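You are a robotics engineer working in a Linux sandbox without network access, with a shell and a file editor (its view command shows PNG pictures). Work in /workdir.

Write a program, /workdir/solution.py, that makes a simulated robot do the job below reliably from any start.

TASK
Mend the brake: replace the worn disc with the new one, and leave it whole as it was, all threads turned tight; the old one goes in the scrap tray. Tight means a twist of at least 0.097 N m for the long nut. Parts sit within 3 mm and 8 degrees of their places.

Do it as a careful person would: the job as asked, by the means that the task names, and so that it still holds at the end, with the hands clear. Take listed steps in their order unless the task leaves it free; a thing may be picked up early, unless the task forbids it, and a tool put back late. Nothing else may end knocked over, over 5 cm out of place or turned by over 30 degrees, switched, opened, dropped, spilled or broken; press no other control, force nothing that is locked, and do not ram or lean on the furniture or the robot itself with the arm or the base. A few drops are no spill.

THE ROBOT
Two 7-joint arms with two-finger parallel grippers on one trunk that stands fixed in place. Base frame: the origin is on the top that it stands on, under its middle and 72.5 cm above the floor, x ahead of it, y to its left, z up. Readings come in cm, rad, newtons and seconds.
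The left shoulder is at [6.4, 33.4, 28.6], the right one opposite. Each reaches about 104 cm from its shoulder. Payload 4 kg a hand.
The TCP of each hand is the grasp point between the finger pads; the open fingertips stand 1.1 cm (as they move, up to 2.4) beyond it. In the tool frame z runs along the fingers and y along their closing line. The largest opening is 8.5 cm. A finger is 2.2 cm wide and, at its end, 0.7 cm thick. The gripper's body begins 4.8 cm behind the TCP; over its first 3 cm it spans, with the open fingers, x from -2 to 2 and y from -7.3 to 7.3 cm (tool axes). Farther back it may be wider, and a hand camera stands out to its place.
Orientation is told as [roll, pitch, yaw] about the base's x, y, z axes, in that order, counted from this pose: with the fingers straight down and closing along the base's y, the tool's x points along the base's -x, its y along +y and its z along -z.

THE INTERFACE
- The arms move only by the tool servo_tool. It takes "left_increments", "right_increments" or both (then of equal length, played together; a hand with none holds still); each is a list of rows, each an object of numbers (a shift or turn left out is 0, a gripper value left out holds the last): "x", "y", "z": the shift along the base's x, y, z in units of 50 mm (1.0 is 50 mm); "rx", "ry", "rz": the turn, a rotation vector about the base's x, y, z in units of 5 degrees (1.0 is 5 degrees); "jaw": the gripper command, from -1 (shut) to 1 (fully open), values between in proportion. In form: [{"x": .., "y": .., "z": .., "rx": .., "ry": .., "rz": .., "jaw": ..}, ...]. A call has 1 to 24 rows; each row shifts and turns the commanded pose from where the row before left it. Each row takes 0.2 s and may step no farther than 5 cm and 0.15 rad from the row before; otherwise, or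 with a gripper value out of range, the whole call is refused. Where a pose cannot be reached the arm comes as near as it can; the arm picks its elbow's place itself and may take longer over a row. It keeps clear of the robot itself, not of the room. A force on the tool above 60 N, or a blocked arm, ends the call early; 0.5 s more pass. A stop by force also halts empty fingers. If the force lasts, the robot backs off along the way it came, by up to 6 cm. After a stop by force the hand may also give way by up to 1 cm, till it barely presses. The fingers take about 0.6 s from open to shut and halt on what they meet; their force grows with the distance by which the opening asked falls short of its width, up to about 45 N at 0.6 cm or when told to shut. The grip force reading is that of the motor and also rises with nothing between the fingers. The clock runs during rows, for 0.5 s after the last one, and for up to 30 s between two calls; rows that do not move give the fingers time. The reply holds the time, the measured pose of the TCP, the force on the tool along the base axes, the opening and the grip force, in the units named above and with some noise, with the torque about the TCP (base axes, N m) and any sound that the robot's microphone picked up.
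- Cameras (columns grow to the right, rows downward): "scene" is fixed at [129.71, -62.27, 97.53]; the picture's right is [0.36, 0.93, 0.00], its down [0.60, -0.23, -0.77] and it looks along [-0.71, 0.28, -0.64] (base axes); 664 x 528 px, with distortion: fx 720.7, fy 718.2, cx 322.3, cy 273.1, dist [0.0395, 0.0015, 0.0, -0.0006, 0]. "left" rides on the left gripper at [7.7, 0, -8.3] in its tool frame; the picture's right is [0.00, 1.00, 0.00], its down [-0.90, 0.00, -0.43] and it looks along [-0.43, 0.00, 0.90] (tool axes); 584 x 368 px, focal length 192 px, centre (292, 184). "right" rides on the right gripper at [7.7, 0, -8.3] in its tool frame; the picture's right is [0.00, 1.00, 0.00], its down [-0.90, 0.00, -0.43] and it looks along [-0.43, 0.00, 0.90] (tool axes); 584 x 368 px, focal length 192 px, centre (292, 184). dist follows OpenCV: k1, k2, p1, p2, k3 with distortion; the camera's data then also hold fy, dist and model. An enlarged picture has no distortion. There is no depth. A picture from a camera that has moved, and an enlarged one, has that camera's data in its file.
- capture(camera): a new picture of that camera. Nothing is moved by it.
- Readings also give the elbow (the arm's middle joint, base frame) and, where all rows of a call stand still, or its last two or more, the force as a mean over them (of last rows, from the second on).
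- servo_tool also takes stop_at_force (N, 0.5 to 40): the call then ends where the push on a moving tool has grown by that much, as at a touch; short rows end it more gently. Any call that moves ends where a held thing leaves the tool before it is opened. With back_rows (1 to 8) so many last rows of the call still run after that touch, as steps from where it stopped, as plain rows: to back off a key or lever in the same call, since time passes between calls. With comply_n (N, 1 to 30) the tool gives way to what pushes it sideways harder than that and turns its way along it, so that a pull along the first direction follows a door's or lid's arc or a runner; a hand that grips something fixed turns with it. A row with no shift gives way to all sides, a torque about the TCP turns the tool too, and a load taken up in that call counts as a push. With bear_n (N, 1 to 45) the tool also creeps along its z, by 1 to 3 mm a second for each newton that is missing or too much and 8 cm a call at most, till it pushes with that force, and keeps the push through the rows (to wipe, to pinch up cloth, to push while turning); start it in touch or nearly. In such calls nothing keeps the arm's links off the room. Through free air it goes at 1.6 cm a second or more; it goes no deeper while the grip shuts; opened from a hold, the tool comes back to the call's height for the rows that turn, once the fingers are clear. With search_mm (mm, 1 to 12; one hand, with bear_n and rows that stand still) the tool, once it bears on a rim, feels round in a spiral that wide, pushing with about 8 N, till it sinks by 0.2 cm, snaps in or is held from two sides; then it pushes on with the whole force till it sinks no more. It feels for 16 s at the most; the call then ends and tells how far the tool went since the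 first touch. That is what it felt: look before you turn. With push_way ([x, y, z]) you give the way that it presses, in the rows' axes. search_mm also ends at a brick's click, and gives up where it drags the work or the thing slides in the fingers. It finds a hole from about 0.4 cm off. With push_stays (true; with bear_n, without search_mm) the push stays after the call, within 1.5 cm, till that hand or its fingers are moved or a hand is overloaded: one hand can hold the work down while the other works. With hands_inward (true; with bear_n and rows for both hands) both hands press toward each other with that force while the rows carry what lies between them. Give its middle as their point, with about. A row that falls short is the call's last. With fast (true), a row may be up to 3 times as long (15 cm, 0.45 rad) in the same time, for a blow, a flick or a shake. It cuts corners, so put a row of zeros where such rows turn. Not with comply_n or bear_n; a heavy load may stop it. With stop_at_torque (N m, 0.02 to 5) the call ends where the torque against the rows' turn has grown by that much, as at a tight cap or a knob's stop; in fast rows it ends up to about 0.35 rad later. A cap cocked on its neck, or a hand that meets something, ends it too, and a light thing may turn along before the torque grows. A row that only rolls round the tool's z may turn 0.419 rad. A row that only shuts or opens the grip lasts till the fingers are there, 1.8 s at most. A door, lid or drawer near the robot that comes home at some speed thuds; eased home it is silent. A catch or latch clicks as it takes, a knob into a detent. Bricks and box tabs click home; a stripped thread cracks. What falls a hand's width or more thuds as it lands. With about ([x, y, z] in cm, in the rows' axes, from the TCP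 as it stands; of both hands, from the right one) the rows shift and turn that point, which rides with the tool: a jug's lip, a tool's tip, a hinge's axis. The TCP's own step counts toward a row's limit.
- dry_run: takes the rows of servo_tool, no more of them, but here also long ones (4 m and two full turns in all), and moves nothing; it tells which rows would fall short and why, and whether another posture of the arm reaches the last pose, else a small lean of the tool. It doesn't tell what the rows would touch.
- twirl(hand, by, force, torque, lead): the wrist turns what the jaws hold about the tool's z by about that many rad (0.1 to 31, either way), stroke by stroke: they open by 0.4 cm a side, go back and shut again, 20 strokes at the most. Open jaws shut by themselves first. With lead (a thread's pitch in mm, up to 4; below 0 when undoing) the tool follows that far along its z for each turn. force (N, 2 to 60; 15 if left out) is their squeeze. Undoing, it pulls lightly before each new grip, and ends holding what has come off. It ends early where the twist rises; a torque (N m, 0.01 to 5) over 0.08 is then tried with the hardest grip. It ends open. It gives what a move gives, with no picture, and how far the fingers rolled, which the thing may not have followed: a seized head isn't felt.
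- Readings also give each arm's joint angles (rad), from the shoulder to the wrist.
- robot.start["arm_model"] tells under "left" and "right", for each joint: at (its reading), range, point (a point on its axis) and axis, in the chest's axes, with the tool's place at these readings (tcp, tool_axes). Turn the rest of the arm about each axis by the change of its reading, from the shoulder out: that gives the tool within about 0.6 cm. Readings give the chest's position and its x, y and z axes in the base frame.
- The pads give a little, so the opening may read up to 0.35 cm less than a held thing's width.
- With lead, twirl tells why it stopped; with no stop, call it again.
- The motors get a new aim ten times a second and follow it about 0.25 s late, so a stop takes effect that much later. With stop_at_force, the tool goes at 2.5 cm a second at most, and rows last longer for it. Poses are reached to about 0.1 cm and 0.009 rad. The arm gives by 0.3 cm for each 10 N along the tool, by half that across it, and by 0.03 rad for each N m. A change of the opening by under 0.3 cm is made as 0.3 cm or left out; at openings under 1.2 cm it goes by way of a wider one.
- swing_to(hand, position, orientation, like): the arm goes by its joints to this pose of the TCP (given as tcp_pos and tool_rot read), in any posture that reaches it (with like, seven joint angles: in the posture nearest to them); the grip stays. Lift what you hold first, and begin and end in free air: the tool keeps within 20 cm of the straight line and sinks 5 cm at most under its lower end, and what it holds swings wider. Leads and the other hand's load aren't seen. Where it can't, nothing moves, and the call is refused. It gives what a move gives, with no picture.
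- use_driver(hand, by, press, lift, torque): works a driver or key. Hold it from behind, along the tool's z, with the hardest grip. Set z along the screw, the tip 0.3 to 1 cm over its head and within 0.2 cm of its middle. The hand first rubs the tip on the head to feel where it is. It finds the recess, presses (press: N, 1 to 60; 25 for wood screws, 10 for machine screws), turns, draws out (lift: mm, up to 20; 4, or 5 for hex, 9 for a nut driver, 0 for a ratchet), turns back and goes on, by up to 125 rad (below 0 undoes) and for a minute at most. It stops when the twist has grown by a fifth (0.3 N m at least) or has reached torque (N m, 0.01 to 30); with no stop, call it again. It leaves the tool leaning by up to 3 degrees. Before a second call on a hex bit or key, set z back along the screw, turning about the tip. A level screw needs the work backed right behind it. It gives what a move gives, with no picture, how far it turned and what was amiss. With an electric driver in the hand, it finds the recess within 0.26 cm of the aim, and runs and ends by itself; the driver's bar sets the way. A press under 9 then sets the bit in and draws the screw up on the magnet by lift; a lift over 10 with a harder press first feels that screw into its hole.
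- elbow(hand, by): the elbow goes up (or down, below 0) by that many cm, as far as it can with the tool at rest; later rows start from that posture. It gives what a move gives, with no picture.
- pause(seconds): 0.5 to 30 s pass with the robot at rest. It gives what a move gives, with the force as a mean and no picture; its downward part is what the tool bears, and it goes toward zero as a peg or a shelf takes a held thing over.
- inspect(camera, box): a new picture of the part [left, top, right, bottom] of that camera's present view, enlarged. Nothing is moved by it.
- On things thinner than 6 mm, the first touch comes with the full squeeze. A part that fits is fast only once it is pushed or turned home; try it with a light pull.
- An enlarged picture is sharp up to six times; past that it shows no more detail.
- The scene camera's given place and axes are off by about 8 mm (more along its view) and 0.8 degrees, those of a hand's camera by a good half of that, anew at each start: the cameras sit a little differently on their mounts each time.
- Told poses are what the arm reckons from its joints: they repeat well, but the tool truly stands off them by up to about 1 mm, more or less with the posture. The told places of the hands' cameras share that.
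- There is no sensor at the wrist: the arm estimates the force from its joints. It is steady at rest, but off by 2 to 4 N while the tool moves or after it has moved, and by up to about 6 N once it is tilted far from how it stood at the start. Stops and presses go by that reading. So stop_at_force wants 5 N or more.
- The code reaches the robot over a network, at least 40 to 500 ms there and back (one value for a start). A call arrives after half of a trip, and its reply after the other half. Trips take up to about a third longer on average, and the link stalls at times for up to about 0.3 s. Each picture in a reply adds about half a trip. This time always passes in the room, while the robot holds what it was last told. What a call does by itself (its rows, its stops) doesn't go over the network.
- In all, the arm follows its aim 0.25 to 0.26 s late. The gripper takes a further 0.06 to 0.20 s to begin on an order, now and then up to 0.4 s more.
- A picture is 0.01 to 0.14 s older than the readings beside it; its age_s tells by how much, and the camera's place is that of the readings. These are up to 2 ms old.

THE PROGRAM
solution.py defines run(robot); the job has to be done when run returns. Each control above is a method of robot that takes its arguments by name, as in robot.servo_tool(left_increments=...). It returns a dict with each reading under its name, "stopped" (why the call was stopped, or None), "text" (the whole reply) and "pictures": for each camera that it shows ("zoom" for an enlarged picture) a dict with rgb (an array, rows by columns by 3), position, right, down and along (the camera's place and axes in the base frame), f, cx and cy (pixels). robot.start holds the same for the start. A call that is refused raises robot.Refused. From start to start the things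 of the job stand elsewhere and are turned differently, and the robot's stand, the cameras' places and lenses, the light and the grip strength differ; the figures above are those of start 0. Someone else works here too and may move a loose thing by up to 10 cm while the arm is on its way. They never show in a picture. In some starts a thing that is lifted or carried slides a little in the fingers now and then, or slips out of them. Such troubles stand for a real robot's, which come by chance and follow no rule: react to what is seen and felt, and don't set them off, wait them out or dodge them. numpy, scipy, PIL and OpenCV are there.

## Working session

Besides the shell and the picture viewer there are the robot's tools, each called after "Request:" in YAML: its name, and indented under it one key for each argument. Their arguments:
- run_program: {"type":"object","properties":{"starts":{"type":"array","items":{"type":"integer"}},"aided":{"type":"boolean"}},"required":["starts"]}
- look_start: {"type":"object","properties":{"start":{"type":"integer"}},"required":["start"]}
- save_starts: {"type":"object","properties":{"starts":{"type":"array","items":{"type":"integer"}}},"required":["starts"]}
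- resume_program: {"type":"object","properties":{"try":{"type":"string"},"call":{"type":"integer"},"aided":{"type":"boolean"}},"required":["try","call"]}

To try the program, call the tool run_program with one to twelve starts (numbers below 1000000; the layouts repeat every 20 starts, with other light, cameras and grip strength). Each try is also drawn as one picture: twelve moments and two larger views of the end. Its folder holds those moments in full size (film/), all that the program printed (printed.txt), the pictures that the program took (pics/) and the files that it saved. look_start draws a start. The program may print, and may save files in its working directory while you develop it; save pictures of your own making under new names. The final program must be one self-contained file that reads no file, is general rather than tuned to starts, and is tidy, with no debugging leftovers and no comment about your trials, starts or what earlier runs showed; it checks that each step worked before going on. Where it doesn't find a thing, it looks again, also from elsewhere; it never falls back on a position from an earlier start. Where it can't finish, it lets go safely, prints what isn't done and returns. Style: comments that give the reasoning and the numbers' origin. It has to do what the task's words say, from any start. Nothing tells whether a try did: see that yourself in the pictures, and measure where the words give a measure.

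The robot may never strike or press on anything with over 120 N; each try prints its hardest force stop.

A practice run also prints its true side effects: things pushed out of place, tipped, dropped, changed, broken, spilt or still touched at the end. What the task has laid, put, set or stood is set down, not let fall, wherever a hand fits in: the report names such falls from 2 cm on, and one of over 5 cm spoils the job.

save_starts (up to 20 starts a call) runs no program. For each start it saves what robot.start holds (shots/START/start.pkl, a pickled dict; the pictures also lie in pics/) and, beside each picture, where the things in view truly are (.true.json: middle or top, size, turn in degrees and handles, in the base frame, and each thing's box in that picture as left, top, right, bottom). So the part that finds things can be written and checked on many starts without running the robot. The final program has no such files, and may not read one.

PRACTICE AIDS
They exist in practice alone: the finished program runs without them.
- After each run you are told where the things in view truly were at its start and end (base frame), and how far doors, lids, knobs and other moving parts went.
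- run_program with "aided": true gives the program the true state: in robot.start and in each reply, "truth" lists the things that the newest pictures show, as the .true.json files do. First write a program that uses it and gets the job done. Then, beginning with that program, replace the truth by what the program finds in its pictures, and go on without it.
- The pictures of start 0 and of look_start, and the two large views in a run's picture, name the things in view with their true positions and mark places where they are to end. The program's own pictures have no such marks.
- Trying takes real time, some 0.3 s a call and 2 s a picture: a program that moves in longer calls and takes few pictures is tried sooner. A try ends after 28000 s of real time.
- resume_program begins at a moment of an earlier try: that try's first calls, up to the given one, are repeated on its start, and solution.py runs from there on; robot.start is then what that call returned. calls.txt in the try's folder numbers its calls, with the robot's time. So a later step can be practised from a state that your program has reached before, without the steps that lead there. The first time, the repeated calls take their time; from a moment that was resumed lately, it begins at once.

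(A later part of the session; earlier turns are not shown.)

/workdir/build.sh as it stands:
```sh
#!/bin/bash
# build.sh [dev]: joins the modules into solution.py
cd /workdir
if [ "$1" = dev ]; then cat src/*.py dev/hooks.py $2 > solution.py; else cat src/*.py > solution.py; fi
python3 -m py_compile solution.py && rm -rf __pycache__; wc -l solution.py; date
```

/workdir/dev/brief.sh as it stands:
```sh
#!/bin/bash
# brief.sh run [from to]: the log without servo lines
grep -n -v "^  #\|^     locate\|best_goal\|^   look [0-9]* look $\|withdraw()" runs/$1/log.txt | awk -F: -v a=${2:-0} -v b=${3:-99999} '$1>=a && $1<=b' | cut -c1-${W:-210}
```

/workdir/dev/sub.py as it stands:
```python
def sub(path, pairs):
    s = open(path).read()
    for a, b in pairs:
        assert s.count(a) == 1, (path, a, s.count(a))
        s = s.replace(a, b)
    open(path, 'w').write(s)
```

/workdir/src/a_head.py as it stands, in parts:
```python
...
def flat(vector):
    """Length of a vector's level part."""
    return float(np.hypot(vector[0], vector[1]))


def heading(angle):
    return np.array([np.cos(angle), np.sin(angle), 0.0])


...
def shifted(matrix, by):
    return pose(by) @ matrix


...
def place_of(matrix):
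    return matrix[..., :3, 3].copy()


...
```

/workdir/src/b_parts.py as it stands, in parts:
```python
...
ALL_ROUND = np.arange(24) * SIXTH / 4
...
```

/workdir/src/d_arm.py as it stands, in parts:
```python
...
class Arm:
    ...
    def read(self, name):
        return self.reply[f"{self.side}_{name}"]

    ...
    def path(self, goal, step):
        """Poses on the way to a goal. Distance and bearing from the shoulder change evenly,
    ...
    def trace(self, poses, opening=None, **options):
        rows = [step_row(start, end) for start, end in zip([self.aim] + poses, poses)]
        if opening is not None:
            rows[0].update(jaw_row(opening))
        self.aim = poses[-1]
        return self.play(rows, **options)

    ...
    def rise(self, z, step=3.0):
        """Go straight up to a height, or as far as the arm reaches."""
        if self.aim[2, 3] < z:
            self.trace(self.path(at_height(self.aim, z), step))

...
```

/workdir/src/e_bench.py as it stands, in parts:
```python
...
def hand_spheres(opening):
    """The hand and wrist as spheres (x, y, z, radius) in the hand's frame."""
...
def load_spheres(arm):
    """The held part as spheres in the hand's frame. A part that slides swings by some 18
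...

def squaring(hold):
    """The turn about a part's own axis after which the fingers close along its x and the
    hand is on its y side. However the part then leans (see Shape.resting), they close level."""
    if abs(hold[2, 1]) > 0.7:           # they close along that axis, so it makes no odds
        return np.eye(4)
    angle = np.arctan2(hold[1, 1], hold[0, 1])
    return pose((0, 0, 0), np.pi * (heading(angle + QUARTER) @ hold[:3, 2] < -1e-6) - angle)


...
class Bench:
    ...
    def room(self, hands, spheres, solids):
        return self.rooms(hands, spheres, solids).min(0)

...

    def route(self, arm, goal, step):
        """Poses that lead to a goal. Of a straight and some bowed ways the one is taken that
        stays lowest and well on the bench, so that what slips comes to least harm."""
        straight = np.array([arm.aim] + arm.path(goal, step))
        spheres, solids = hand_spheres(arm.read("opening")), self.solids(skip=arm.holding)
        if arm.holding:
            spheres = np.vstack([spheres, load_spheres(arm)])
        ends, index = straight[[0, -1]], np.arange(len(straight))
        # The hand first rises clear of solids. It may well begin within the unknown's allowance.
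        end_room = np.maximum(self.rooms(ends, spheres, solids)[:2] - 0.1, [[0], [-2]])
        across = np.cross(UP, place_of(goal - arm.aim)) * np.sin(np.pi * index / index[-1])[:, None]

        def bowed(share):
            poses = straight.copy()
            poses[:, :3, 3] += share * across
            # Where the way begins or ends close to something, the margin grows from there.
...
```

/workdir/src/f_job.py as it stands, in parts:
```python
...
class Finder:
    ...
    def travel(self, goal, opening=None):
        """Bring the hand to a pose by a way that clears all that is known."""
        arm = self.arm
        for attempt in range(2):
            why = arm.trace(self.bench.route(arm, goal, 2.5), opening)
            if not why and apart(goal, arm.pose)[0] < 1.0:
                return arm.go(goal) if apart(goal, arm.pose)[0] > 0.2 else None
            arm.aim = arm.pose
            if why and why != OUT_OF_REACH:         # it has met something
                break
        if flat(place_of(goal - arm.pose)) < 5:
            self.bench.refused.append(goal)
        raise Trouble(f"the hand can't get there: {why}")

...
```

```bash
cd /workdir && cp -r src old/src_048 && PYTHONDONTWRITEBYTECODE=1 PYTHONPATH=dev python3 - <<'E'
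from sub import sub
sub('src/e_bench.py', [
('''    def route(self, arm, goal, step):
        """Poses that lead to a goal. Of a straight and some bowed ways the one is taken that
        stays lowest and well on the bench, so that what slips comes to least harm."""
        straight = np.array([arm.aim] + arm.path(goal, step))
        spheres, solids = hand_spheres(arm.read("opening")), self.solids(skip=arm.holding)
        if arm.holding:
            spheres = np.vstack([spheres, load_spheres(arm)])
''',
'''    def sidestep(self, arm, point):
        """The hand's pose 4 cm aside, as far from a point as the things around it allow."""
        spheres, solids = moving_spheres(arm), self.solids(skip=arm.holding)
        tracks = np.array([[shifted(arm.aim, heading(angle) * way) for way in (1, 2, 3, 4)]
                           for angle in ALL_ROUND])
        ends = tracks[self.room(tracks, spheres, solids).min(1) > 0.5, -1]
        return max([arm.aim, *ends], key=lambda hand: flat(place_of(hand) - point))

    def route(self, arm, goal, step):
        """Poses that lead to a goal. Of a straight and some bowed ways the one is taken that
        stays lowest and well on the bench, so that what slips comes to least harm."""
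        straight = np.array([arm.aim] + arm.path(goal, step))
        spheres, solids = moving_spheres(arm), self.solids(skip=arm.holding)
'''),
('''def squaring(hold):
''',
'''def moving_spheres(arm):
    """The hand as it now is, with what it holds."""
    return np.vstack([hand_spheres(arm.read("opening")), *([load_spheres(arm)] if arm.holding else [])])


def squaring(hold):
'''),
])
sub('src/f_job.py', [
('''        for attempt in range(2):
            why = arm.trace(self.bench.route(arm, goal, 2.5), opening)
''',
'''        for attempt in range(2):
            # Close to the spare arm, the hand may have to move aside before it can rise.
            if attempt and "other arm" in arm.reply["text"]:
                arm.trace(arm.path(self.bench.sidestep(arm, self.spare.shoulder), 1.0))
            why = arm.trace(self.bench.route(arm, goal, 2.5), opening)
'''),
])
E
cat dev/mkresume.sh; grep -n STATE runs/048_start511/log.txt | head -30; ls runs/048_start511; sed -n 1,200p dev/hooks.py | head -220
```

```text
#!/bin/bash
# mkresume.sh RUN CALL LAST_STEP [more extras]: a dev build that goes on from a dumped state
cd /workdir
python3 - "$1" "$2" "$3" <<'P'
import sys, base64, zlib
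run, call, last = sys.argv[1:]
data = base64.b64encode(zlib.compress(open(f'runs/{run}/state_{call}.pkl','rb').read(), 9)).decode()
open('dev/resume_extra.py','w').write(f"\nimport base64 as _b, zlib as _z\nRESUME='resume.pkl'; LAST={last}\nopen(RESUME,'wb').write(_z.decompress(_b.b64decode('{data}')))\n" + open('dev/resume.py').read() + ''.join(open(f).read() for f in []))
P
cat $4 /dev/null >> dev/resume_extra.py
./build.sh dev dev/resume_extra.py; rm -f resume.pkl
74:STATE recover 42
180:STATE recover 101
238:STATE step 131
256:STATE recover 141
310:STATE step 169
359:STATE recover 196
407:STATE recover 219
417:STATE recover 223
427:STATE recover 227
437:STATE recover 231
447:STATE recover 235
457:STATE recover 239
467:STATE recover 243
477:STATE recover 247
487:STATE recover 251
497:STATE recover 255
507:STATE finish 259
calls.txt
film
film.png
log.pkl
log.txt
pics
printed.txt
solution.py
state_101.pkl
state_131.pkl
state_141.pkl
state_169.pkl
state_196.pkl
state_219.pkl
state_223.pkl
state_227.pkl
state_231.pkl
state_235.pkl
state_239.pkl
state_243.pkl
state_247.pkl
state_251.pkl
state_255.pkl
state_259.pkl
state_42.pkl


# ======== development hooks
import warnings; warnings.filterwarnings('ignore', 'Gimbal')
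import pickle as _pk, time as _time, sys as _sys
np.set_printoptions(precision=3, suppress=True, linewidth=200)
LOG = []
_logf = open('log.txt', 'w')
def say(*a):
    print(*a, file=_logf, flush=True)
_truth = {}
def _note_truth(reply):
    """Tell how the things in view moved."""
    out = []
    for t in reply.get('truth') or []:
        if 'centre' in t and t['name'] != 'leaflet':
            out.append((t['name'].split()[-1] if t['name'] != 'new disc' else 'new', tuple(t['centre']), t['yaw'], t['tilt']))
    new = [o for o in out if o not in _truth]
    for o in out: _truth[o] = 1
    return new
_look = Arm.look
def _logged_look(self, point=None, half=None):
    v = _look(self, point, half)
    p = dict(v.picture); p['rgb'] = cv2.imencode('.png', v.rgb)[1].tobytes()
    LOG.append(dict(picture=p, mount=self.mount.copy(), hand=v.hand, opening=v.opening, side=self.side,
                    holding=self.holding and self.holding.name, grasp=None if self.grasp is None else self.grasp.copy(),
                    truth=_last.get('truth'), where=_sys._getframe(1).f_code.co_name, time=self.reply['time'], point=point))
    say('   look', len(LOG) - 1, LOG[-1]['where'], _note_truth(_last) or '')
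    return v
Arm.look = _logged_look
_last = {}
_count = [0]
class _Spy:
    def __init__(self, robot): self._r = robot
    def __getattr__(self, name):
        f = getattr(self._r, name)
        if name in ('start', 'Refused') or not callable(f): return f
        def call(**kw):
            _count[0] += 1
            if _time.process_time() > 700 or _count[0] > 750: raise SystemError('dev cap')
            try: r = f(**kw)
            except Exception as e:
                say('  REFUSED', name, str(e)[:300]); raise
            _last.clear(); _last.update(r)
            if name not in ('capture', 'inspect', 'dry_run'):
                side = kw.get('hand') or ('left' if 'left_increments' in kw else 'right')
                if name == 'pause': side = _JOB[0].arm.side if _JOB else 'right'
                g = lambda k: r[f'{side}_{k}']
                rows = kw.get(f'{side}_increments', [])
                opts = {k: v for k, v in kw.items() if 'increments' not in k and k not in ('hand', 'position', 'orientation', 'like')}
                extra = [l[:150] for l in r['text'].split('\n') if not l.startswith(('left_', 'right_', 'chest', 'time', 'stopped')) and 'joints allow' not in l and l != r['stopped']]
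                fr = _sys._getframe(1); names = []
                while fr and len(names) < 6:
                    if fr.f_code.co_name not in ('call', 'play', 'trace', '<lambda>', 'run', '<module>', 'wrapped') and fr.f_code.co_filename.endswith('solution.py'): names.append(fr.f_code.co_name)
                    fr = fr.f_back
                say(f"  #{_count[0]} {r['time']:.0f}s {'<'.join(names[:3])} n{len(rows)} {opts or ''} p{g('tcp_pos')} r{g('tool_rot')} F{g('ft_force')} o{g('opening')} q{np.round(g('joint angles'), 1).tolist()}".replace(', ', ','), (r['stopped'] or '')[:120], extra or '')
            return r
        return call
def _fmt(x):
    if isinstance(x, Thing): return x.name
    if isinstance(x, np.ndarray) and x.shape == (4, 4):
        return f"{np.round(place_of(x), 2).tolist()}@{np.degrees(Rotation.from_matrix(x[:3, :3]).as_euler('xyz'))[::-1].round(1).tolist()}".replace(', ', ',')
    if isinstance(x, (tuple, list)): return '(' + ','.join(_fmt(y) for y in x[:4]) + ')'
    if isinstance(x, (float, np.floating)): return f'{x:.2f}'
    if isinstance(x, (bool, np.bool_, str, int)) or x is None: return str(x)
    return '.'
def _watch(cls, name, after=None):
    f = getattr(cls, name)
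    def wrapped(self, *a, **k):
        t = _time.process_time()
        try: r = f(self, *a, **k)
        except Trouble as e:
            say(' TROUBLE in', name, e); raise
        say(f' {name}({",".join(_fmt(x) for x in a[:2] if isinstance(x, (Thing, str)))}) -> {_fmt(r)}', after(self, *a) if after else '')
        return r
    setattr(cls, name, wrapped)
_locate = locate
def locate(view, shape, guess, *a, **k):
    r = _locate(view, shape, guess, *a, **k)
    if _sys._getframe(1).f_code.co_name not in ('spot', 'attempt'): say('     locate', _fmt(r))
    return r
def _tell(name):
    f = globals()[name]
    def g(*a, **k):
        r = f(*a, **k); say('     ' + name, _fmt(r)); return r
    globals()[name] = g
_tell('spot')
_cred = Job.credible
def _credible(self, view, part, where, score):
    r = _cred(self, view, part, where, score)
    if score > 0.5: say('     locate_ credible', _fmt(where), f'{score:.2f}', r)
    return r
Job.credible = _credible
_JOB = []
_init = Job.__init__
def _job_init(self, robot):
    _init(self, robot); _JOB.append(self)
Job.__init__ = _job_init
for _n in ('visit', 'pick', 'set_down', 'take_off', 'scrap', 'put_on', 'shift', 'drag', 'recover', 'park', 'withdraw'): _watch(Job, _n)
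_watch(Job, 'hunt', lambda s, p: _fmt(p.pose))
_watch(Job, 'identify', lambda s, p, pt: f'{pt.round(1)} {_fmt(p.pose)} mounted {getattr(p, "mounted", 0)}')
_watch(Job, 'take_bearings', lambda s, p, v: _fmt(p.pose))
_cg = Job.check_grasp
def _check(self):
    before = self.arm.grasp.copy(); log = []
    global fit
    real = fit
    def spy(*a, **k):
        r = real(*a, **k); log.append(r); return r
    fit = spy
    try: _cg(self)
    finally: fit = real
    best = max(log, key=lambda r: r[1])
    say(' check_grasp', self.arm.holding.name, f'{log[0][1]:.2f}/{best[1]:.2f}', 'fit', _fmt(np.linalg.inv(self.arm.pose) @ best[0]), 'was', _fmt(before),
        'CHANGED ' + _fmt(self.arm.grasp) if apart(before, self.arm.grasp)[0] > 1e-6 else '')
Job.check_grasp = _check
_bh = Bench.best_hold
for _n in ('best_hold', 'best_goal', 'best_drag'): _watch(Bench, _n)
_wbh = Bench.best_hold
Bench.best_hold = lambda *a: (_bh if _sys._getframe(1).f_code.co_name == 'room_left' else _wbh)(*a)

# state dumps for resuming: plain data only
def _dump(job, tag):
    if job.bench is None: return
    arm, b = job.arm, job.bench
    state = dict(call=_count[0], side=arm.side, mount=arm.mount, grasp=arm.grasp, aim=arm.aim,
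                 holding=arm.holding and arm.holding.name, step=_step[0],
                 lie=next(((p.name, p.lies.index(arm.lie), arm.lie.grips.index(arm.grip)) for p in job.parts if arm.lie in p.lies and arm.grip in arm.lie.grips), None),
                 things={t.name: {k: v for k, v in vars(t).items() if k in ('pose', 'seat', 'mounted', 'lost_at', 'lost_yaw', 'handled')} for t in job.things},
                 bench={k: (v.astype(np.float16) if k.startswith('to_') else v) for k, v in vars(b).items() if k not in ('things', 'points')},
                 start={k: v for k, v in job.robot.start.items() if k in ('arm_model', 'chest position')},
                 size=arm.picture_size, focal=arm.focal)
    _pk.dump(state, open(f'state_{_count[0]}.pkl', 'wb')); say('STATE', tag, _count[0])
_step = [0]
_rec = Job.recover
def _recover(self):
    _dump(self, 'recover'); return _rec(self)
Job.recover = _recover
_fin = Job.finish
def _finish(self):
    _dump(self, 'finish'); return _fin(self)
Job.finish = _finish
_persist = Job.persist
def _logged_persist(self, step, **k):
    say('STEP', _step[0], self.steps()[_step[0]][0])
    if _step[0] in (6, 7, 9, 12): _dump(self, 'step')
    r = _persist(self, step, **k); _step[0] += 1; return r
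Job.persist = _logged_persist
def _restore(robot, path):
    s = _pk.load(open(path, 'rb'))
    class R:
        def __getattr__(self, n): return getattr(robot, n)
    r = R(); r.start = dict(robot.pause(seconds=0.5)); _count[0] = s['call'] + 1
    r.start.update(s['start']); pic = dict(rgb=np.zeros(s['size'][::-1] + (3,), np.uint8), f=s['focal'])
    r.start['pictures'] = dict(left=pic, right=pic)
    job = Job(r); arm = job.arm = job.arms[s['side'] == 'right']; job.spare = job.arms[s['side'] != 'right']
    arm.mount, arm.grasp, arm.aim = s['mount'], s['grasp'], s['aim']
    named = {t.name: t for t in job.things}
    for n, v in s['things'].items(): vars(named[n]).update(v)
    arm.holding = named.get(s['holding']); arm.lie = s['lie'] and named[s['lie'][0]].lies[s['lie'][1]]; arm.grip = arm.lie and arm.lie.grips[(s['lie'] + (0,))[2]]
    b = job.bench = Bench.__new__(Bench); vars(b).update(s['bench']); b.things = job.things
    b.stand = [(p, x, y, 6.5 if r == 8 else r, t) for p, x, y, r, t in b.stand]
    b.to_unknown, b.to_edge = depth(b.to_unknown > 0), depth(b.to_edge > 0)
    xs, ys = np.meshgrid(*[np.arange(-MAP_HALF, MAP_HALF, CELL)] * 2, indexing="ij")
    b.points = b.motor + np.dstack([xs, ys, 0 * xs]); _step[0] = s['step']
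    return job

# practice only: let a carried part fall now and then
CHAOS = dict(p=0.0, most=0, only=None)
_rng = np.random.default_rng()
_travel = Job.travel
def _chaos_travel(self, goal, opening=None):
    arm = self.arm
    names = [f.function for f in __import__('inspect').stack()[:8]]
    if (arm.holding and CHAOS['most'] > 0 and 'bring' in names and _rng.random() < CHAOS['p']
            and (not CHAOS['only'] or any(w in arm.holding.name for w in CHAOS['only']))):
        poses = self.bench.route(arm, goal, 2.5)
        if len(poses) > 3:
            CHAOS['most'] -= 1
            poses = poses[:_rng.integers(2, len(poses)) + 1]
            rows = [step_row(a, b) for a, b in zip([arm.aim] + poses, poses)]
            rows[-2].update(jaw_row(arm.grip.width + 1.2))
            say('CHAOS', arm.holding.name, _fmt(poses[-1] @ arm.grasp))
            arm.aim = poses[-1]; arm.play(rows + [jaw_row(0)] + [{}] * 4)
    return _travel(self, goal, opening)
Job.travel = _chaos_travel
_run = run
def _finally():
    _pk.dump(LOG, open('log.pkl', 'wb')); say('cpu', _time.process_time())
def run(robot):
    try: _run(_Spy(robot))
    finally: _finally()
```

```bash
cd /workdir && sed -n 215,224p runs/048_start511/calls.txt | cut -c1-200; cat dev/resume.py; dev/mkresume.sh 048_start511 219 12
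```

```text
215 1131.6 s servo_tool
216 1133.6 s servo_tool
217 1134.0 s inspect
218 1136.8 s servo_tool
219 1137.9 s servo_tool
220 1139.2 s servo_tool
221 1139.6 s inspect
222 1142.4 s servo_tool
223 1143.5 s servo_tool
224 1144.9 s servo_tool

# practice only: go on from a dumped state
import glob as _glob
def run(robot):
    path = RESUME
    job = _restore(_Spy(robot), path)
    try:
        steps = job.steps()
        try:
            job.persist(job.recover) ; _step[0] -= 1
            for index in range(_step[0], min(LAST, len(steps) - 1) + 1): job.persist(steps[index][1])
        except Trouble as t: print('Stopped', t)
        job.finish()
    finally: _finally()
2326 solution.py
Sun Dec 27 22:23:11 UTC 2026
```

Request:
resume_program:
  try: "048_start511"
  call: 219
  aided: true

```text
start 511: the program ran to its end; ended at 1903 s after 122 calls; force stops 0; side effects: none; picture: runs/049_start511/film.png
truly, at the start (base frame, cm): new disc middle [23.2, -33.9, 1.1], turned -131.0 degrees; brake hood middle [13.0, -15.0, 14.0], turned 90.0 degrees; scrap tray top [16.6, 12.6, 0.4], turned 96.0 degrees
truly, at the end (base frame, cm): new disc middle [13.0, -15.0, 11.6], turned -149.0 degrees; brake magnet middle [12.0, -15.0, 13.3], turned 89.0 degrees; long nut middle [8.0, -15.0, 14.3], turned 66.0 degrees; long nut middle [15.5, -19.3, 14.3], turned -51.0 degrees; long nut middle [15.5, -10.7, 14.3], turned 10.0 degrees; brake hood middle [13.0, -15.0, 14.0], turned 91.0 degrees; worn disc middle [16.6, 12.6, 1.5], turned 81.0 degrees; scrap tray top [16.6, 12.6, 0.4], turned 96.0 degrees
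Trying again: the magnet slipped out of the fingers.
```

```bash
cd /workdir && W=230 dev/brief.sh 049_start511 | head -50; grep -n "other arm" runs/049_start511/log.txt | cut -c1-300
```

```text
2:STEP 8 fit the magnet
3:STATE recover 220
5:   look 0 check_grasp [('new', (13.0, -15.0, 11.6), -149.0, 0), ('magnet', (12.4, -27.7, 9.1), 83.0, 5), ('hood', (27.9, -2.0, 4.3), 105.0, 0), ('tray', (16.6, 12.6, 1.8), 96.0, 0)]
6: check_grasp magnet 0.59/0.77 fit [-1.76,-0.04,-5.54]@[93.2,-0.6,20.4] was [-1.5,-0.15,-5.1]@[92.1,0.9,19.7] CHANGED [-1.75,-0.03,-5.55]@[93.2,-0.7,20.3]
11: TROUBLE in set_down the magnet slipped out of the fingers
12: TROUBLE in park the magnet slipped out of the fingers
13: TROUBLE in recover the magnet slipped out of the fingers
14:STATE recover 225
18:   look 1 look [('magnet', (24.4, -39.6, 2.0), 75.0, 0), ('nut', (22.0, -27.0, 1.0), 30.0, 0), ('nut', (25.3, -17.6, 0.7), 77.0, 90), ('nut', (24.9, -23.1, 1.0), 58.0, 0), ('disc', (16.6, 12.6, 1.5), 81.0, 0)]
21: identify(magnet) -> True [ 25.1 -40.    1.9] [25.35,-39.82,0.0]@[-45.4,0.0,0.0] mounted False
22: hunt(magnet) -> None [25.35,-39.82,0.0]@[-45.4,0.0,0.0]
23: recover() -> None 
24:STATE recover 229
27: recover() -> None 
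28:STEP 8 fit the magnet
29: take_off(magnet) -> None 
30: best_hold(magnet) -> ([25.35,-39.82,0.0]@[-45.4,0.0,0.0],.,[-0.09,0.05,5.12]@[150.0,10.0,0.0]) 
39: pick(magnet) -> True 
41:   look 4 check_grasp [('magnet', (24.3, -39.7, 3.5), 74.0, 0)]
42: check_grasp magnet 0.87/0.92 fit [0.8,0.14,-5.14]@[-150.1,7.7,4.7] was [0.8,0.0,-5.04]@[-149.5,8.4,5.1] 
45:   look 5 check_grasp [('magnet', (12.0, -15.0, 20.0), 89.0, 0)]
46: check_grasp magnet 0.76/0.84 fit [0.82,0.08,-5.12]@[-150.0,8.0,5.0] was [0.8,0.0,-5.04]@[-149.5,8.4,5.1] 
54:   look 6 look [('magnet', (12.0, -15.0, 13.3), 89.0, 0)]
56: put_on(magnet) -> None 
57:STEP 9 fit the long nut 1
58:STATE step 248
59: take_off(long nut 1) -> None 
60: best_hold(long nut 1) -> ([24.89,-23.05,0.0]@[-121.7,0.0,0.0],.,[0.0,0.0,3.25]@[-120.0,0.0,0.0]) 
67: pick(long nut 1) -> True 
69:   look 8 check_grasp [('nut', (24.8, -23.1, 2.5), 57.0, 0)]
70: check_grasp long nut 1 0.92/0.92 fit [0.05,0.13,-3.23]@[120.4,-0.1,-0.1] was [0.03,0.0,-3.22]@[120.4,-0.0,-0.2] 
73:   look 9 check_grasp [('nut', (15.5, -10.7, 18.2), 31.0, 2)]
74: check_grasp long nut 1 0.83/0.87 fit [0.07,0.15,-3.78]@[119.9,0.3,-0.5] was [0.03,0.0,-3.22]@[120.4,-0.0,-0.2] CHANGED [0.05,0.15,-3.76]@[120.3,0.1,-0.3]
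86:   look 10 look [('nut', (15.5, -10.7, 14.3), 10.0, 0)]
88: put_on(long nut 1) -> None 
89:STEP 10 fit the long nut 2
90: take_off(long nut 2) -> None 
91: best_hold(long nut 2) -> ([21.97,-26.94,-0.0]@[-30.1,0.0,0.0],.,[0.0,0.0,3.25]@[120.0,0.0,0.0]) 
98: pick(long nut 2) -> True 
100:   look 12 check_grasp [('nut', (21.9, -27.0, 2.5), 28.0, 0)]
101: check_grasp long nut 2 0.83/0.92 fit [0.07,0.11,-3.18]@[-119.9,1.3,1.8] was [-0.01,-0.0,-3.22]@[-119.9,0.1,-0.1] 
104:   look 13 check_grasp [('nut', (7.9, -14.9, 19.0), 89.0, 0)]
105: check_grasp long nut 2 0.91/0.91 fit [0.03,0.09,-2.98]@[-119.9,0.1,-0.1] was [-0.01,0.0,-3.22]@[-119.9,0.1,-0.1] CHANGED [0.03,0.09,-2.98]@[-119.9,0.1,-0.1]
115:   look 14 look [('nut', (8.0, -15.0, 14.3), 66.0, 0)]
117: put_on(long nut 2) -> None 
118:STEP 11 fit the long nut 3
119: take_off(long nut 3) -> None 
120: best_hold(long nut 3) -> None 
121: pick(long nut 3) -> False 
122: best_hold(long nut 3) -> ([24.37,-17.29,0.63]@[77.2,0.0,90.0],.,[0.0,2.05,2.5]@[90.0,55.0,-0.0]) 
4:  #221 1141s rise<lift<free_hand n5  p[13.35,-27.8,12.98] r[0.011,-0.262,-2.285] F[-1.9,1.4,-6.3] o3.92 q[1.4,0.8,0.1,1.4,-0.3,0.9,-2.0]  ['left hand out of reach, approached as far as the arm can: row 2 (row 2: the arm would meet the other arm; short by 0.4 cm and 0.0 rad)']
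8:  #223 1144s travel<_chaos_travel<bring n13  p[13.35,-27.8,12.97] r[0.011,-0.262,-2.285] F[-1.9,1.4,-6.3] o3.92 q[1.4,0.8,0.1,1.4,-0.3,0.9,-2.0]  ['left hand out of reach, approached as far as the arm can: row 1 (row 1: the arm would meet the other arm; short by 2.3 cm and 0.0 rad)']
```

```bash
cd /workdir && sed -n 7,17p runs/049_start511/log.txt | cut -c1-330; grep -n "slipped\|left the tool" runs/048_start511/log.txt | cut -c1-260; grep -n CHAOS runs/048_start511/log.txt
```

```text
 best_goal() -> [22.85,-36.94,0.0]@[-56.7,0.0,0.0] 
  #223 1144s travel<_chaos_travel<bring n13  p[13.35,-27.8,12.97] r[0.011,-0.262,-2.285] F[-1.9,1.4,-6.3] o3.92 q[1.4,0.8,0.1,1.4,-0.3,0.9,-2.0]  ['left hand out of reach, approached as far as the arm can: row 1 (row 1: the arm would meet the other arm; short by 2.3 cm and 0.0 rad)']
  #224 1146s travel<_chaos_travel<bring n7  p[16.25,-30.62,12.96] r[0.011,-0.262,-2.285] F[-1.5,2.1,-4.9] o3.92 q[1.4,0.8,0.1,1.2,-0.3,1.0,-2.0]  
  #225 1150s travel<_chaos_travel<bring n9  p[23.1,-36.82,10.53] r[0.011,-0.354,-2.618] F[0.0,1.3,0.1] o0.0 q[1.2,1.2,-0.0,0.6,-0.3,1.3,-1.6] stopped in row 9 (left hand): the held thing left the tool; the commanded pose is now the measured one 
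 TROUBLE in set_down the magnet slipped out of the fingers
 TROUBLE in park the magnet slipped out of the fingers
 TROUBLE in recover the magnet slipped out of the fingers
STATE recover 225
  #226 1154s travel<_chaos_travel<withdraw n18  p[12.9,-14.95,38.07] r[0.003,0.002,1.712] F[0.2,-0.1,1.3] o0.0 q[1.3,0.4,-0.3,1.1,0.1,1.6,-0.1]  
 withdraw() -> None 
  #227 1157s travel<_chaos_travel<viewpoints n9  p[19.64,-23.46,28.01] r[0.0,0.0,1.808] F[1.4,0.8,0.3] o8.48 q[1.2,0.7,-0.2,0.9,0.2,1.5,-0.1]  
73: TROUBLE in take_off the long nut 1 slipped out of the fingers
176:  #101 821s travel<_chaos_travel<bring n24  p[25.26,-16.05,9.64] r[-0.002,-0.007,2.906] F[0.6,0.5,1.9] o0.0 q[1.2,0.7,-0.1,1.5,0.1,0.9,-1.0] stopped in row 20 (left hand): the held thing left the tool; the commanded pose is now the measured one 
177: TROUBLE in set_down the long nut 3 slipped out of the fingers
178: TROUBLE in park the long nut 3 slipped out of the fingers
179: TROUBLE in take_off the long nut 3 slipped out of the fingers
255: TROUBLE in scrap the worn disc slipped out of the fingers
358: TROUBLE in put_on the magnet slipped out of the fingers
71:CHAOS lift long nut 1 [15.46,-10.58,16.13]@[-129.5,0.4,0.1]
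253:CHAOS lift worn disc [12.91,-14.99,16.03]@[30.1,0.0,0.0]
356:CHAOS seat magnet [12.96,-15.03,18.09]@[-30.5,0.3,-0.0]
```

View /workdir/runs/049_start511/film.png

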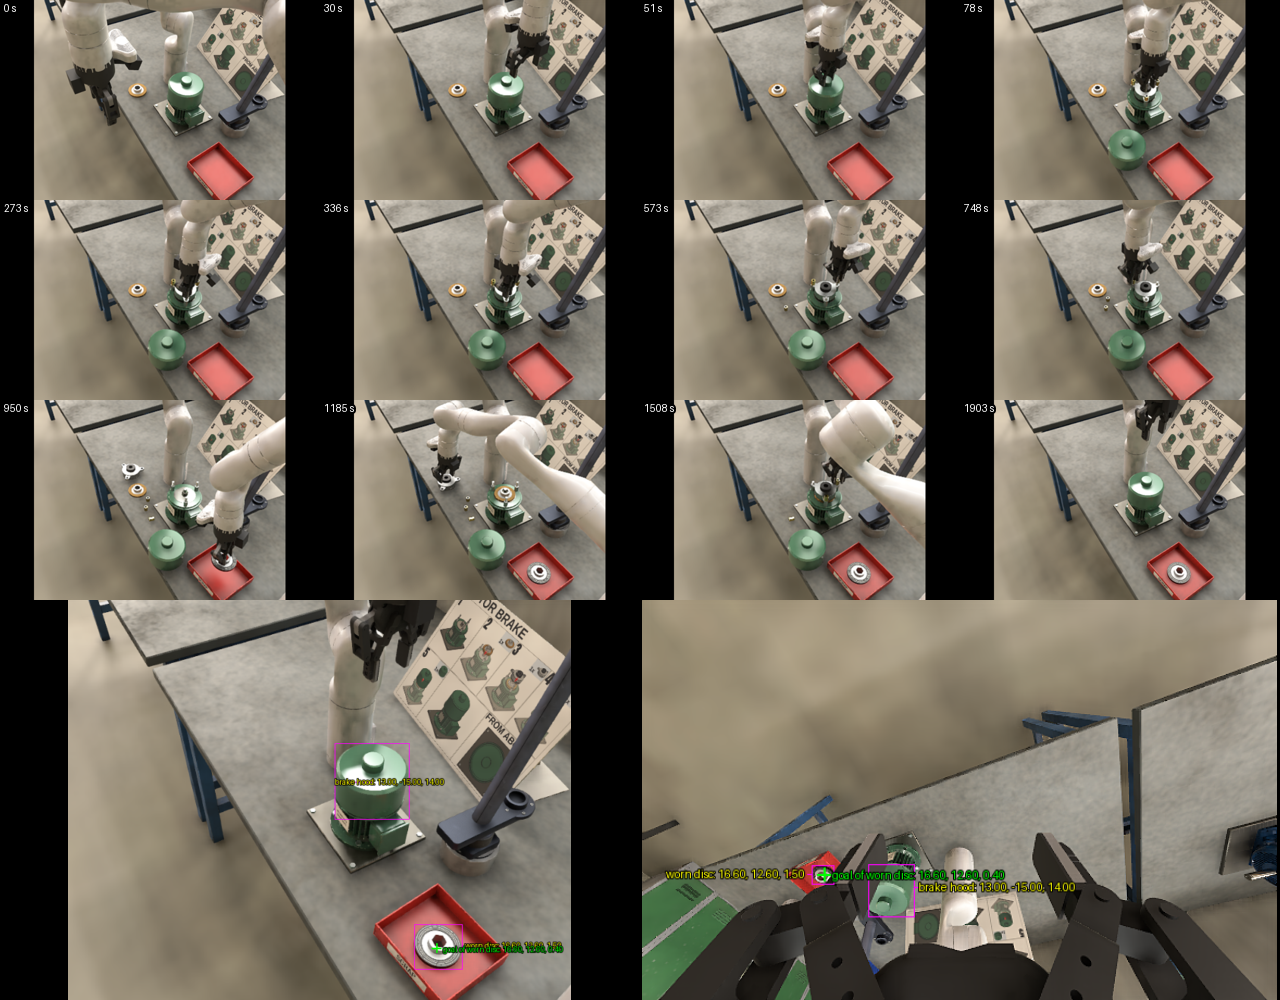

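```bash
cd /workdir && ./build.sh && cp solution.py old/solution_050.py && grep -n -i "truth\|trial\|debug\|open(\|pickle\|earlier run\|layout" solution.py; python3 -m pyflakes solution.py 2>/dev/null | head; awk 'length > 112' solution.py | wc -l; ls runs | sed 's/.*_start//' | sort -n | uniq | tail -5
```

```text
2116 solution.py
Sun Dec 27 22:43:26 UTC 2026
3
4015
4020
4031
4035
4037
```

Request:
run_program:
  starts: [5000,5001,5002,5003,5004,5005,5006,5007,5008,5009,5010,5011]

```text
start 5000: the program ran to its end; ended at 1601 s after 267 calls; force stops 0; side effects: none; picture: runs/050_start5000/film.png
truly, at the start (base frame, cm): new disc middle [20.6, -31.5, 1.1], turned -94.0 degrees; brake hood middle [35.0, -18.0, 14.0], turned 0.0 degrees; scrap tray top [65.0, -18.7, 0.4], turned -8.0 degrees; leaflet middle [38.6, 8.5, 13.3], turned 10.0 degrees; scrap tray middle [65.0, -18.7, 1.8], turned -8.0 degrees
truly, at the end (base frame, cm): brake hood middle [35.0, -18.0, 14.0], turned -1.0 degrees; worn disc middle [65.0, -18.6, 1.5], turned -24.0 degrees; scrap tray top [65.0, -18.7, 0.4], turned -8.0 degrees; leaflet middle [38.6, 8.5, 13.3], turned 10.0 degrees
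Trying again: the hood slipped out of the fingers.
Trying again: the long nut 2 slipped out of the fingers.

start 5001: the program ran to its end; ended at 1478 s after 229 calls; force stops 0; side effects: none; picture: runs/050_start5001/film.png
truly, at the start (base frame, cm): new disc middle [31.2, -17.4, 1.1], turned 9.0 degrees; brake hood middle [55.0, -18.0, 14.0], turned 0.0 degrees; scrap tray top [85.7, -13.1, 0.4], turned -14.0 degrees; leaflet middle [48.1, 11.7, 13.3], turned -14.0 degrees
truly, at the end (base frame, cm): new disc middle [55.0, -18.0, 11.6], turned -1.0 degrees; brake hood middle [55.0, -18.0, 14.0], turned 3.0 degrees; worn disc middle [83.6, -12.7, 1.5], turned -27.0 degrees; scrap tray top [85.7, -13.1, 0.4], turned -14.0 degrees; leaflet middle [48.1, 11.7, 13.3], turned -14.0 degrees

start 5002: the program ran to its end; ended at 1489 s after 246 calls; force stops 0; side effects: none; picture: runs/050_start5002/film.png
truly, at the start (base frame, cm): new disc middle [29.6, -9.5, 1.1], turned 143.0 degrees; brake hood middle [45.0, -18.0, 14.0], turned 0.0 degrees; scrap tray top [73.1, -24.3, 0.4], turned -11.0 degrees; leaflet middle [34.3, 11.9, 13.3], turned 12.0 degrees
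truly, at the end (base frame, cm): new disc middle [45.0, -18.0, 11.6], turned 121.0 degrees; brake hood middle [45.0, -18.0, 14.0], turned 1.0 degrees; worn disc middle [73.2, -24.3, 1.5], turned -27.0 degrees; scrap tray top [73.2, -24.3, 0.4], turned -11.0 degrees; leaflet middle [34.3, 11.9, 13.3], turned 12.0 degrees
Trying again: the long nut 3 is not where it was.

start 5003: the program ran to its end; ended at 1470 s after 233 calls; force stops 0; side effects: none; picture: runs/050_start5003/film.png
truly, at the start (base frame, cm): new disc middle [25.8, -24.3, 1.1], turned -57.0 degrees; brake hood middle [45.0, -18.0, 14.0], turned 0.0 degrees; scrap tray top [63.5, -13.6, 0.4], turned 4.0 degrees; leaflet middle [27.9, 12.9, 13.3], turned 0.0 degrees
truly, at the end (base frame, cm): new disc middle [45.0, -18.0, 11.6], turned -59.0 degrees; brake hood middle [45.0, -18.0, 14.0], turned 0.0 degrees; worn disc middle [63.5, -13.7, 1.5], turned 4.0 degrees; scrap tray top [63.5, -13.6, 0.4], turned 4.0 degrees; scrap tray middle [63.5, -13.6, 1.8], turned 4.0 degrees; leaflet middle [27.9, 12.9, 13.3], turned 0.0 degrees

start 5004: the program ran to its end; ended at 1481 s after 236 calls; force stops 0; side effects: none; picture: runs/050_start5004/film.png
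truly, at the start (base frame, cm): new disc middle [17.5, -21.5, 1.1], turned 166.0 degrees; brake hood middle [45.0, -18.0, 14.0], turned 0.0 degrees; scrap tray top [78.0, -17.5, 0.4], turned -18.0 degrees; leaflet middle [32.4, 10.2, 13.3], turned 17.0 degrees
truly, at the end (base frame, cm): brake hood middle [45.0, -18.0, 14.0], turned 1.0 degrees; worn disc middle [75.8, -16.8, 1.5], turned -17.0 degrees; scrap tray top [78.0, -17.5, 0.4], turned -18.0 degrees; leaflet middle [32.4, 10.2, 13.3], turned 17.0 degrees

start 5005: the program ran to its end; ended at 1460 s after 228 calls; force stops 0; side effects: none; picture: runs/050_start5005/film.png
truly, at the start (base frame, cm): new disc middle [34.4, -28.5, 1.1], turned 52.0 degrees; brake hood middle [55.0, -18.0, 14.0], turned 0.0 degrees; scrap tray top [88.9, -16.1, 0.4], turned 7.0 degrees; leaflet middle [60.1, 17.5, 13.3], turned 12.0 degrees
truly, at the end (base frame, cm): new disc middle [55.0, -18.0, 11.6], turned 58.0 degrees; brake hood middle [55.0, -18.0, 14.0], turned 1.0 degrees; worn disc middle [86.7, -16.3, 1.5], turned -23.0 degrees; scrap tray top [88.9, -16.0, 0.4], turned 7.0 degrees; leaflet middle [60.1, 17.5, 13.3], turned 12.0 degrees

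start 5006: the program ran to its end; ended at 1525 s after 240 calls; force stops 0; side effects: none; picture: runs/050_start5006/film.png
truly, at the start (base frame, cm): new disc middle [15.7, -22.7, 1.1], turned 153.0 degrees; brake hood middle [35.0, -18.0, 14.0], turned 0.0 degrees; scrap tray top [62.7, -23.3, 0.4], turned 4.0 degrees; leaflet middle [35.4, 8.7, 13.3], turned 18.0 degrees; scrap tray middle [62.7, -23.3, 1.8], turned 4.0 degrees
truly, at the end (base frame, cm): brake hood middle [35.0, -18.0, 14.0], turned -1.0 degrees; worn disc middle [62.8, -23.4, 1.5], turned -10.0 degrees; scrap tray top [62.7, -23.3, 0.4], turned 4.0 degrees; leaflet middle [35.4, 8.7, 13.3], turned 18.0 degrees

start 5007: the program ran to its end; ended at 1484 s after 235 calls; force stops 0; side effects: none; picture: runs/050_start5007/film.png
truly, at the start (base frame, cm): new disc middle [32.5, -32.4, 1.1], turned -42.0 degrees; brake hood middle [35.0, -18.0, 14.0], turned 0.0 degrees; scrap tray top [67.4, -28.3, 0.4], turned 4.0 degrees; leaflet middle [30.7, 5.5, 13.3], turned -11.0 degrees; scrap tray middle [67.4, -28.3, 1.8], turned 4.0 degrees
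truly, at the end (base frame, cm): new disc middle [35.0, -18.1, 11.6], turned 0.0 degrees; brake hood middle [35.0, -18.0, 14.0], turned -1.0 degrees; worn disc middle [67.5, -28.4, 1.5], turned -41.0 degrees; scrap tray top [67.4, -28.3, 0.4], turned 4.0 degrees; leaflet middle [30.7, 5.5, 13.3], turned -11.0 degrees

start 5008: the program ran to its end; ended at 1462 s after 234 calls; force stops 0; side effects: none; picture: runs/050_start5008/film.png
truly, at the start (base frame, cm): new disc middle [22.0, -29.5, 1.1], turned 73.0 degrees; brake hood middle [45.0, -18.0, 14.0], turned 0.0 degrees; scrap tray top [72.0, -16.4, 0.4], turned 12.0 degrees; leaflet middle [41.6, 4.8, 13.3], turned -3.0 degrees
truly, at the end (base frame, cm): new disc middle [45.0, -18.0, 11.6], turned 61.0 degrees; brake hood middle [45.0, -18.0, 14.0], turned 0.0 degrees; worn disc middle [72.0, -16.4, 1.5], turned -17.0 degrees; scrap tray top [72.0, -16.4, 0.4], turned 12.0 degrees; leaflet middle [41.6, 4.8, 13.3], turned -3.0 degrees

start 5009: the program ran to its end; ended at 1477 s after 230 calls; force stops 0; side effects: none; picture: runs/050_start5009/film.png
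truly, at the start (base frame, cm): new disc middle [24.0, -14.0, 1.1], turned -177.0 degrees; brake hood middle [55.0, -18.0, 14.0], turned 0.0 degrees; scrap tray top [83.0, -20.3, 0.4], turned 38.0 degrees; leaflet middle [38.8, 16.0, 13.3], turned 11.0 degrees
truly, at the end (base frame, cm): new disc middle [55.0, -18.0, 11.6], turned 120.0 degrees; brake hood middle [55.0, -18.0, 14.0], turned 1.0 degrees; worn disc middle [83.0, -20.3, 1.5], turned -22.0 degrees; scrap tray top [83.0, -20.3, 0.4], turned 38.0 degrees; leaflet middle [38.8, 16.0, 13.3], turned 11.0 degrees

start 5010: the program ran to its end; ended at 1669 s after 269 calls; force stops 0; side effects: none; picture: runs/050_start5010/film.png
truly, at the start (base frame, cm): new disc middle [35.1, -12.0, 1.1], turned 48.0 degrees; brake hood middle [55.0, -18.0, 14.0], turned 0.0 degrees; scrap tray top [83.8, -12.1, 0.4], turned 1.0 degrees; leaflet middle [36.4, 9.7, 13.3], turned 5.0 degrees
truly, at the end (base frame, cm): new disc middle [55.0, -18.0, 11.6], turned -1.0 degrees; brake hood middle [55.0, -18.0, 14.0], turned 1.0 degrees; worn disc middle [81.6, -12.2, 1.5], turned -31.0 degrees; scrap tray top [83.8, -12.1, 0.4], turned 1.0 degrees; leaflet middle [36.4, 9.7, 13.3], turned 5.0 degrees
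Trying again: the long nut 2 is not where it was.

start 5011: the program ran to its end; ended at 1466 s after 228 calls; force stops 0; side effects: none; picture: runs/050_start5011/film.png
truly, at the start (base frame, cm): new disc middle [23.2, -34.0, 1.1], turned -131.0 degrees; brake hood middle [13.0, -15.0, 14.0], turned 90.0 degrees; scrap tray top [16.6, 12.6, 0.4], turned 96.0 degrees
truly, at the end (base frame, cm): new disc middle [13.0, -15.0, 11.6], turned -89.0 degrees; brake hood middle [13.0, -15.0, 14.0], turned 91.0 degrees; worn disc middle [16.7, 12.7, 1.5], turned 68.0 degrees; scrap tray top [16.6, 12.6, 0.4], turned 96.0 degrees
```

```bash
cd /workdir && cat dev/endpics.py; python3 dev/endpics.py 050 5000 5001 5002 5003 5004 5005 && cp pics/a.png pics/end050a.png && python3 dev/endpics.py 050 5006 5007 5008 5009 5010 5011 && cp pics/a.png pics/end050b.png; for s in runs/050_start*; do echo $s $(grep -c twirl $s/calls.txt) $(cat $s/printed.txt | tr '\n' ' '); done; awk 'length > 112 {print FILENAME": "FNR": "length}' src/*.py
```

```text
import sys, glob, os
from PIL import Image, ImageDraw
run = sys.argv[1]; part = sys.argv[2:]
rows = []
for d in sorted(glob.glob(f'runs/{run}_start*')):
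    s = d.split('start')[-1]
    if part and s not in part: continue
    calls = [l.split() for l in open(d + '/calls.txt') if l[0].isdigit()]
    kinds = [c[-1] for c in calls]
    pics = sorted([p for p in glob.glob(d + '/pics/*.png') if not os.path.basename(p).startswith('000')], key=lambda p: int(os.path.basename(p).split('_')[0]))
    idx = [i for i, k in enumerate(kinds) if k in ('inspect', 'capture')]
    assert len(idx) == len(pics), (d, len(idx), len(pics))
    at = dict(zip(idx, pics))
    ends = [i for i, k in enumerate(kinds) if k == 'twirl' and kinds[i + 1] != 'twirl']
    chosen = [at[min(j for j in idx if j > e)] for e in ends[-3:]] + [pics[-1]]
    rows.append((s, chosen))
w, h = 380, 240
W = Image.new('RGB', (w * 4, h * len(rows)))
for r, (s, ch) in enumerate(rows):
    for c, p in enumerate(ch):
        im = Image.open(p).convert('RGB').resize((w, h), Image.LANCZOS); ImageDraw.Draw(im).text((3, 3), s + ' ' + os.path.basename(p), fill=(255, 255, 0)); W.paste(im, (c * w, r * h))
W.save('pics/a.png')
runs/050_start5000 18 Trying again: the hood slipped out of the fingers. Trying again: the long nut 2 slipped out of the fingers.
runs/050_start5001 18
runs/050_start5002 18 Trying again: the long nut 3 is not where it was.
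runs/050_start5003 18
runs/050_start5004 18
runs/050_start5005 18
runs/050_start5006 18
runs/050_start5007 18
runs/050_start5008 18
runs/050_start5009 18
runs/050_start5010 18 Trying again: the long nut 2 is not where it was.
runs/050_start5011 18
src/c_vision.py: 318: 116
src/e_bench.py: 286: 114
src/f_job.py: 230: 117
```

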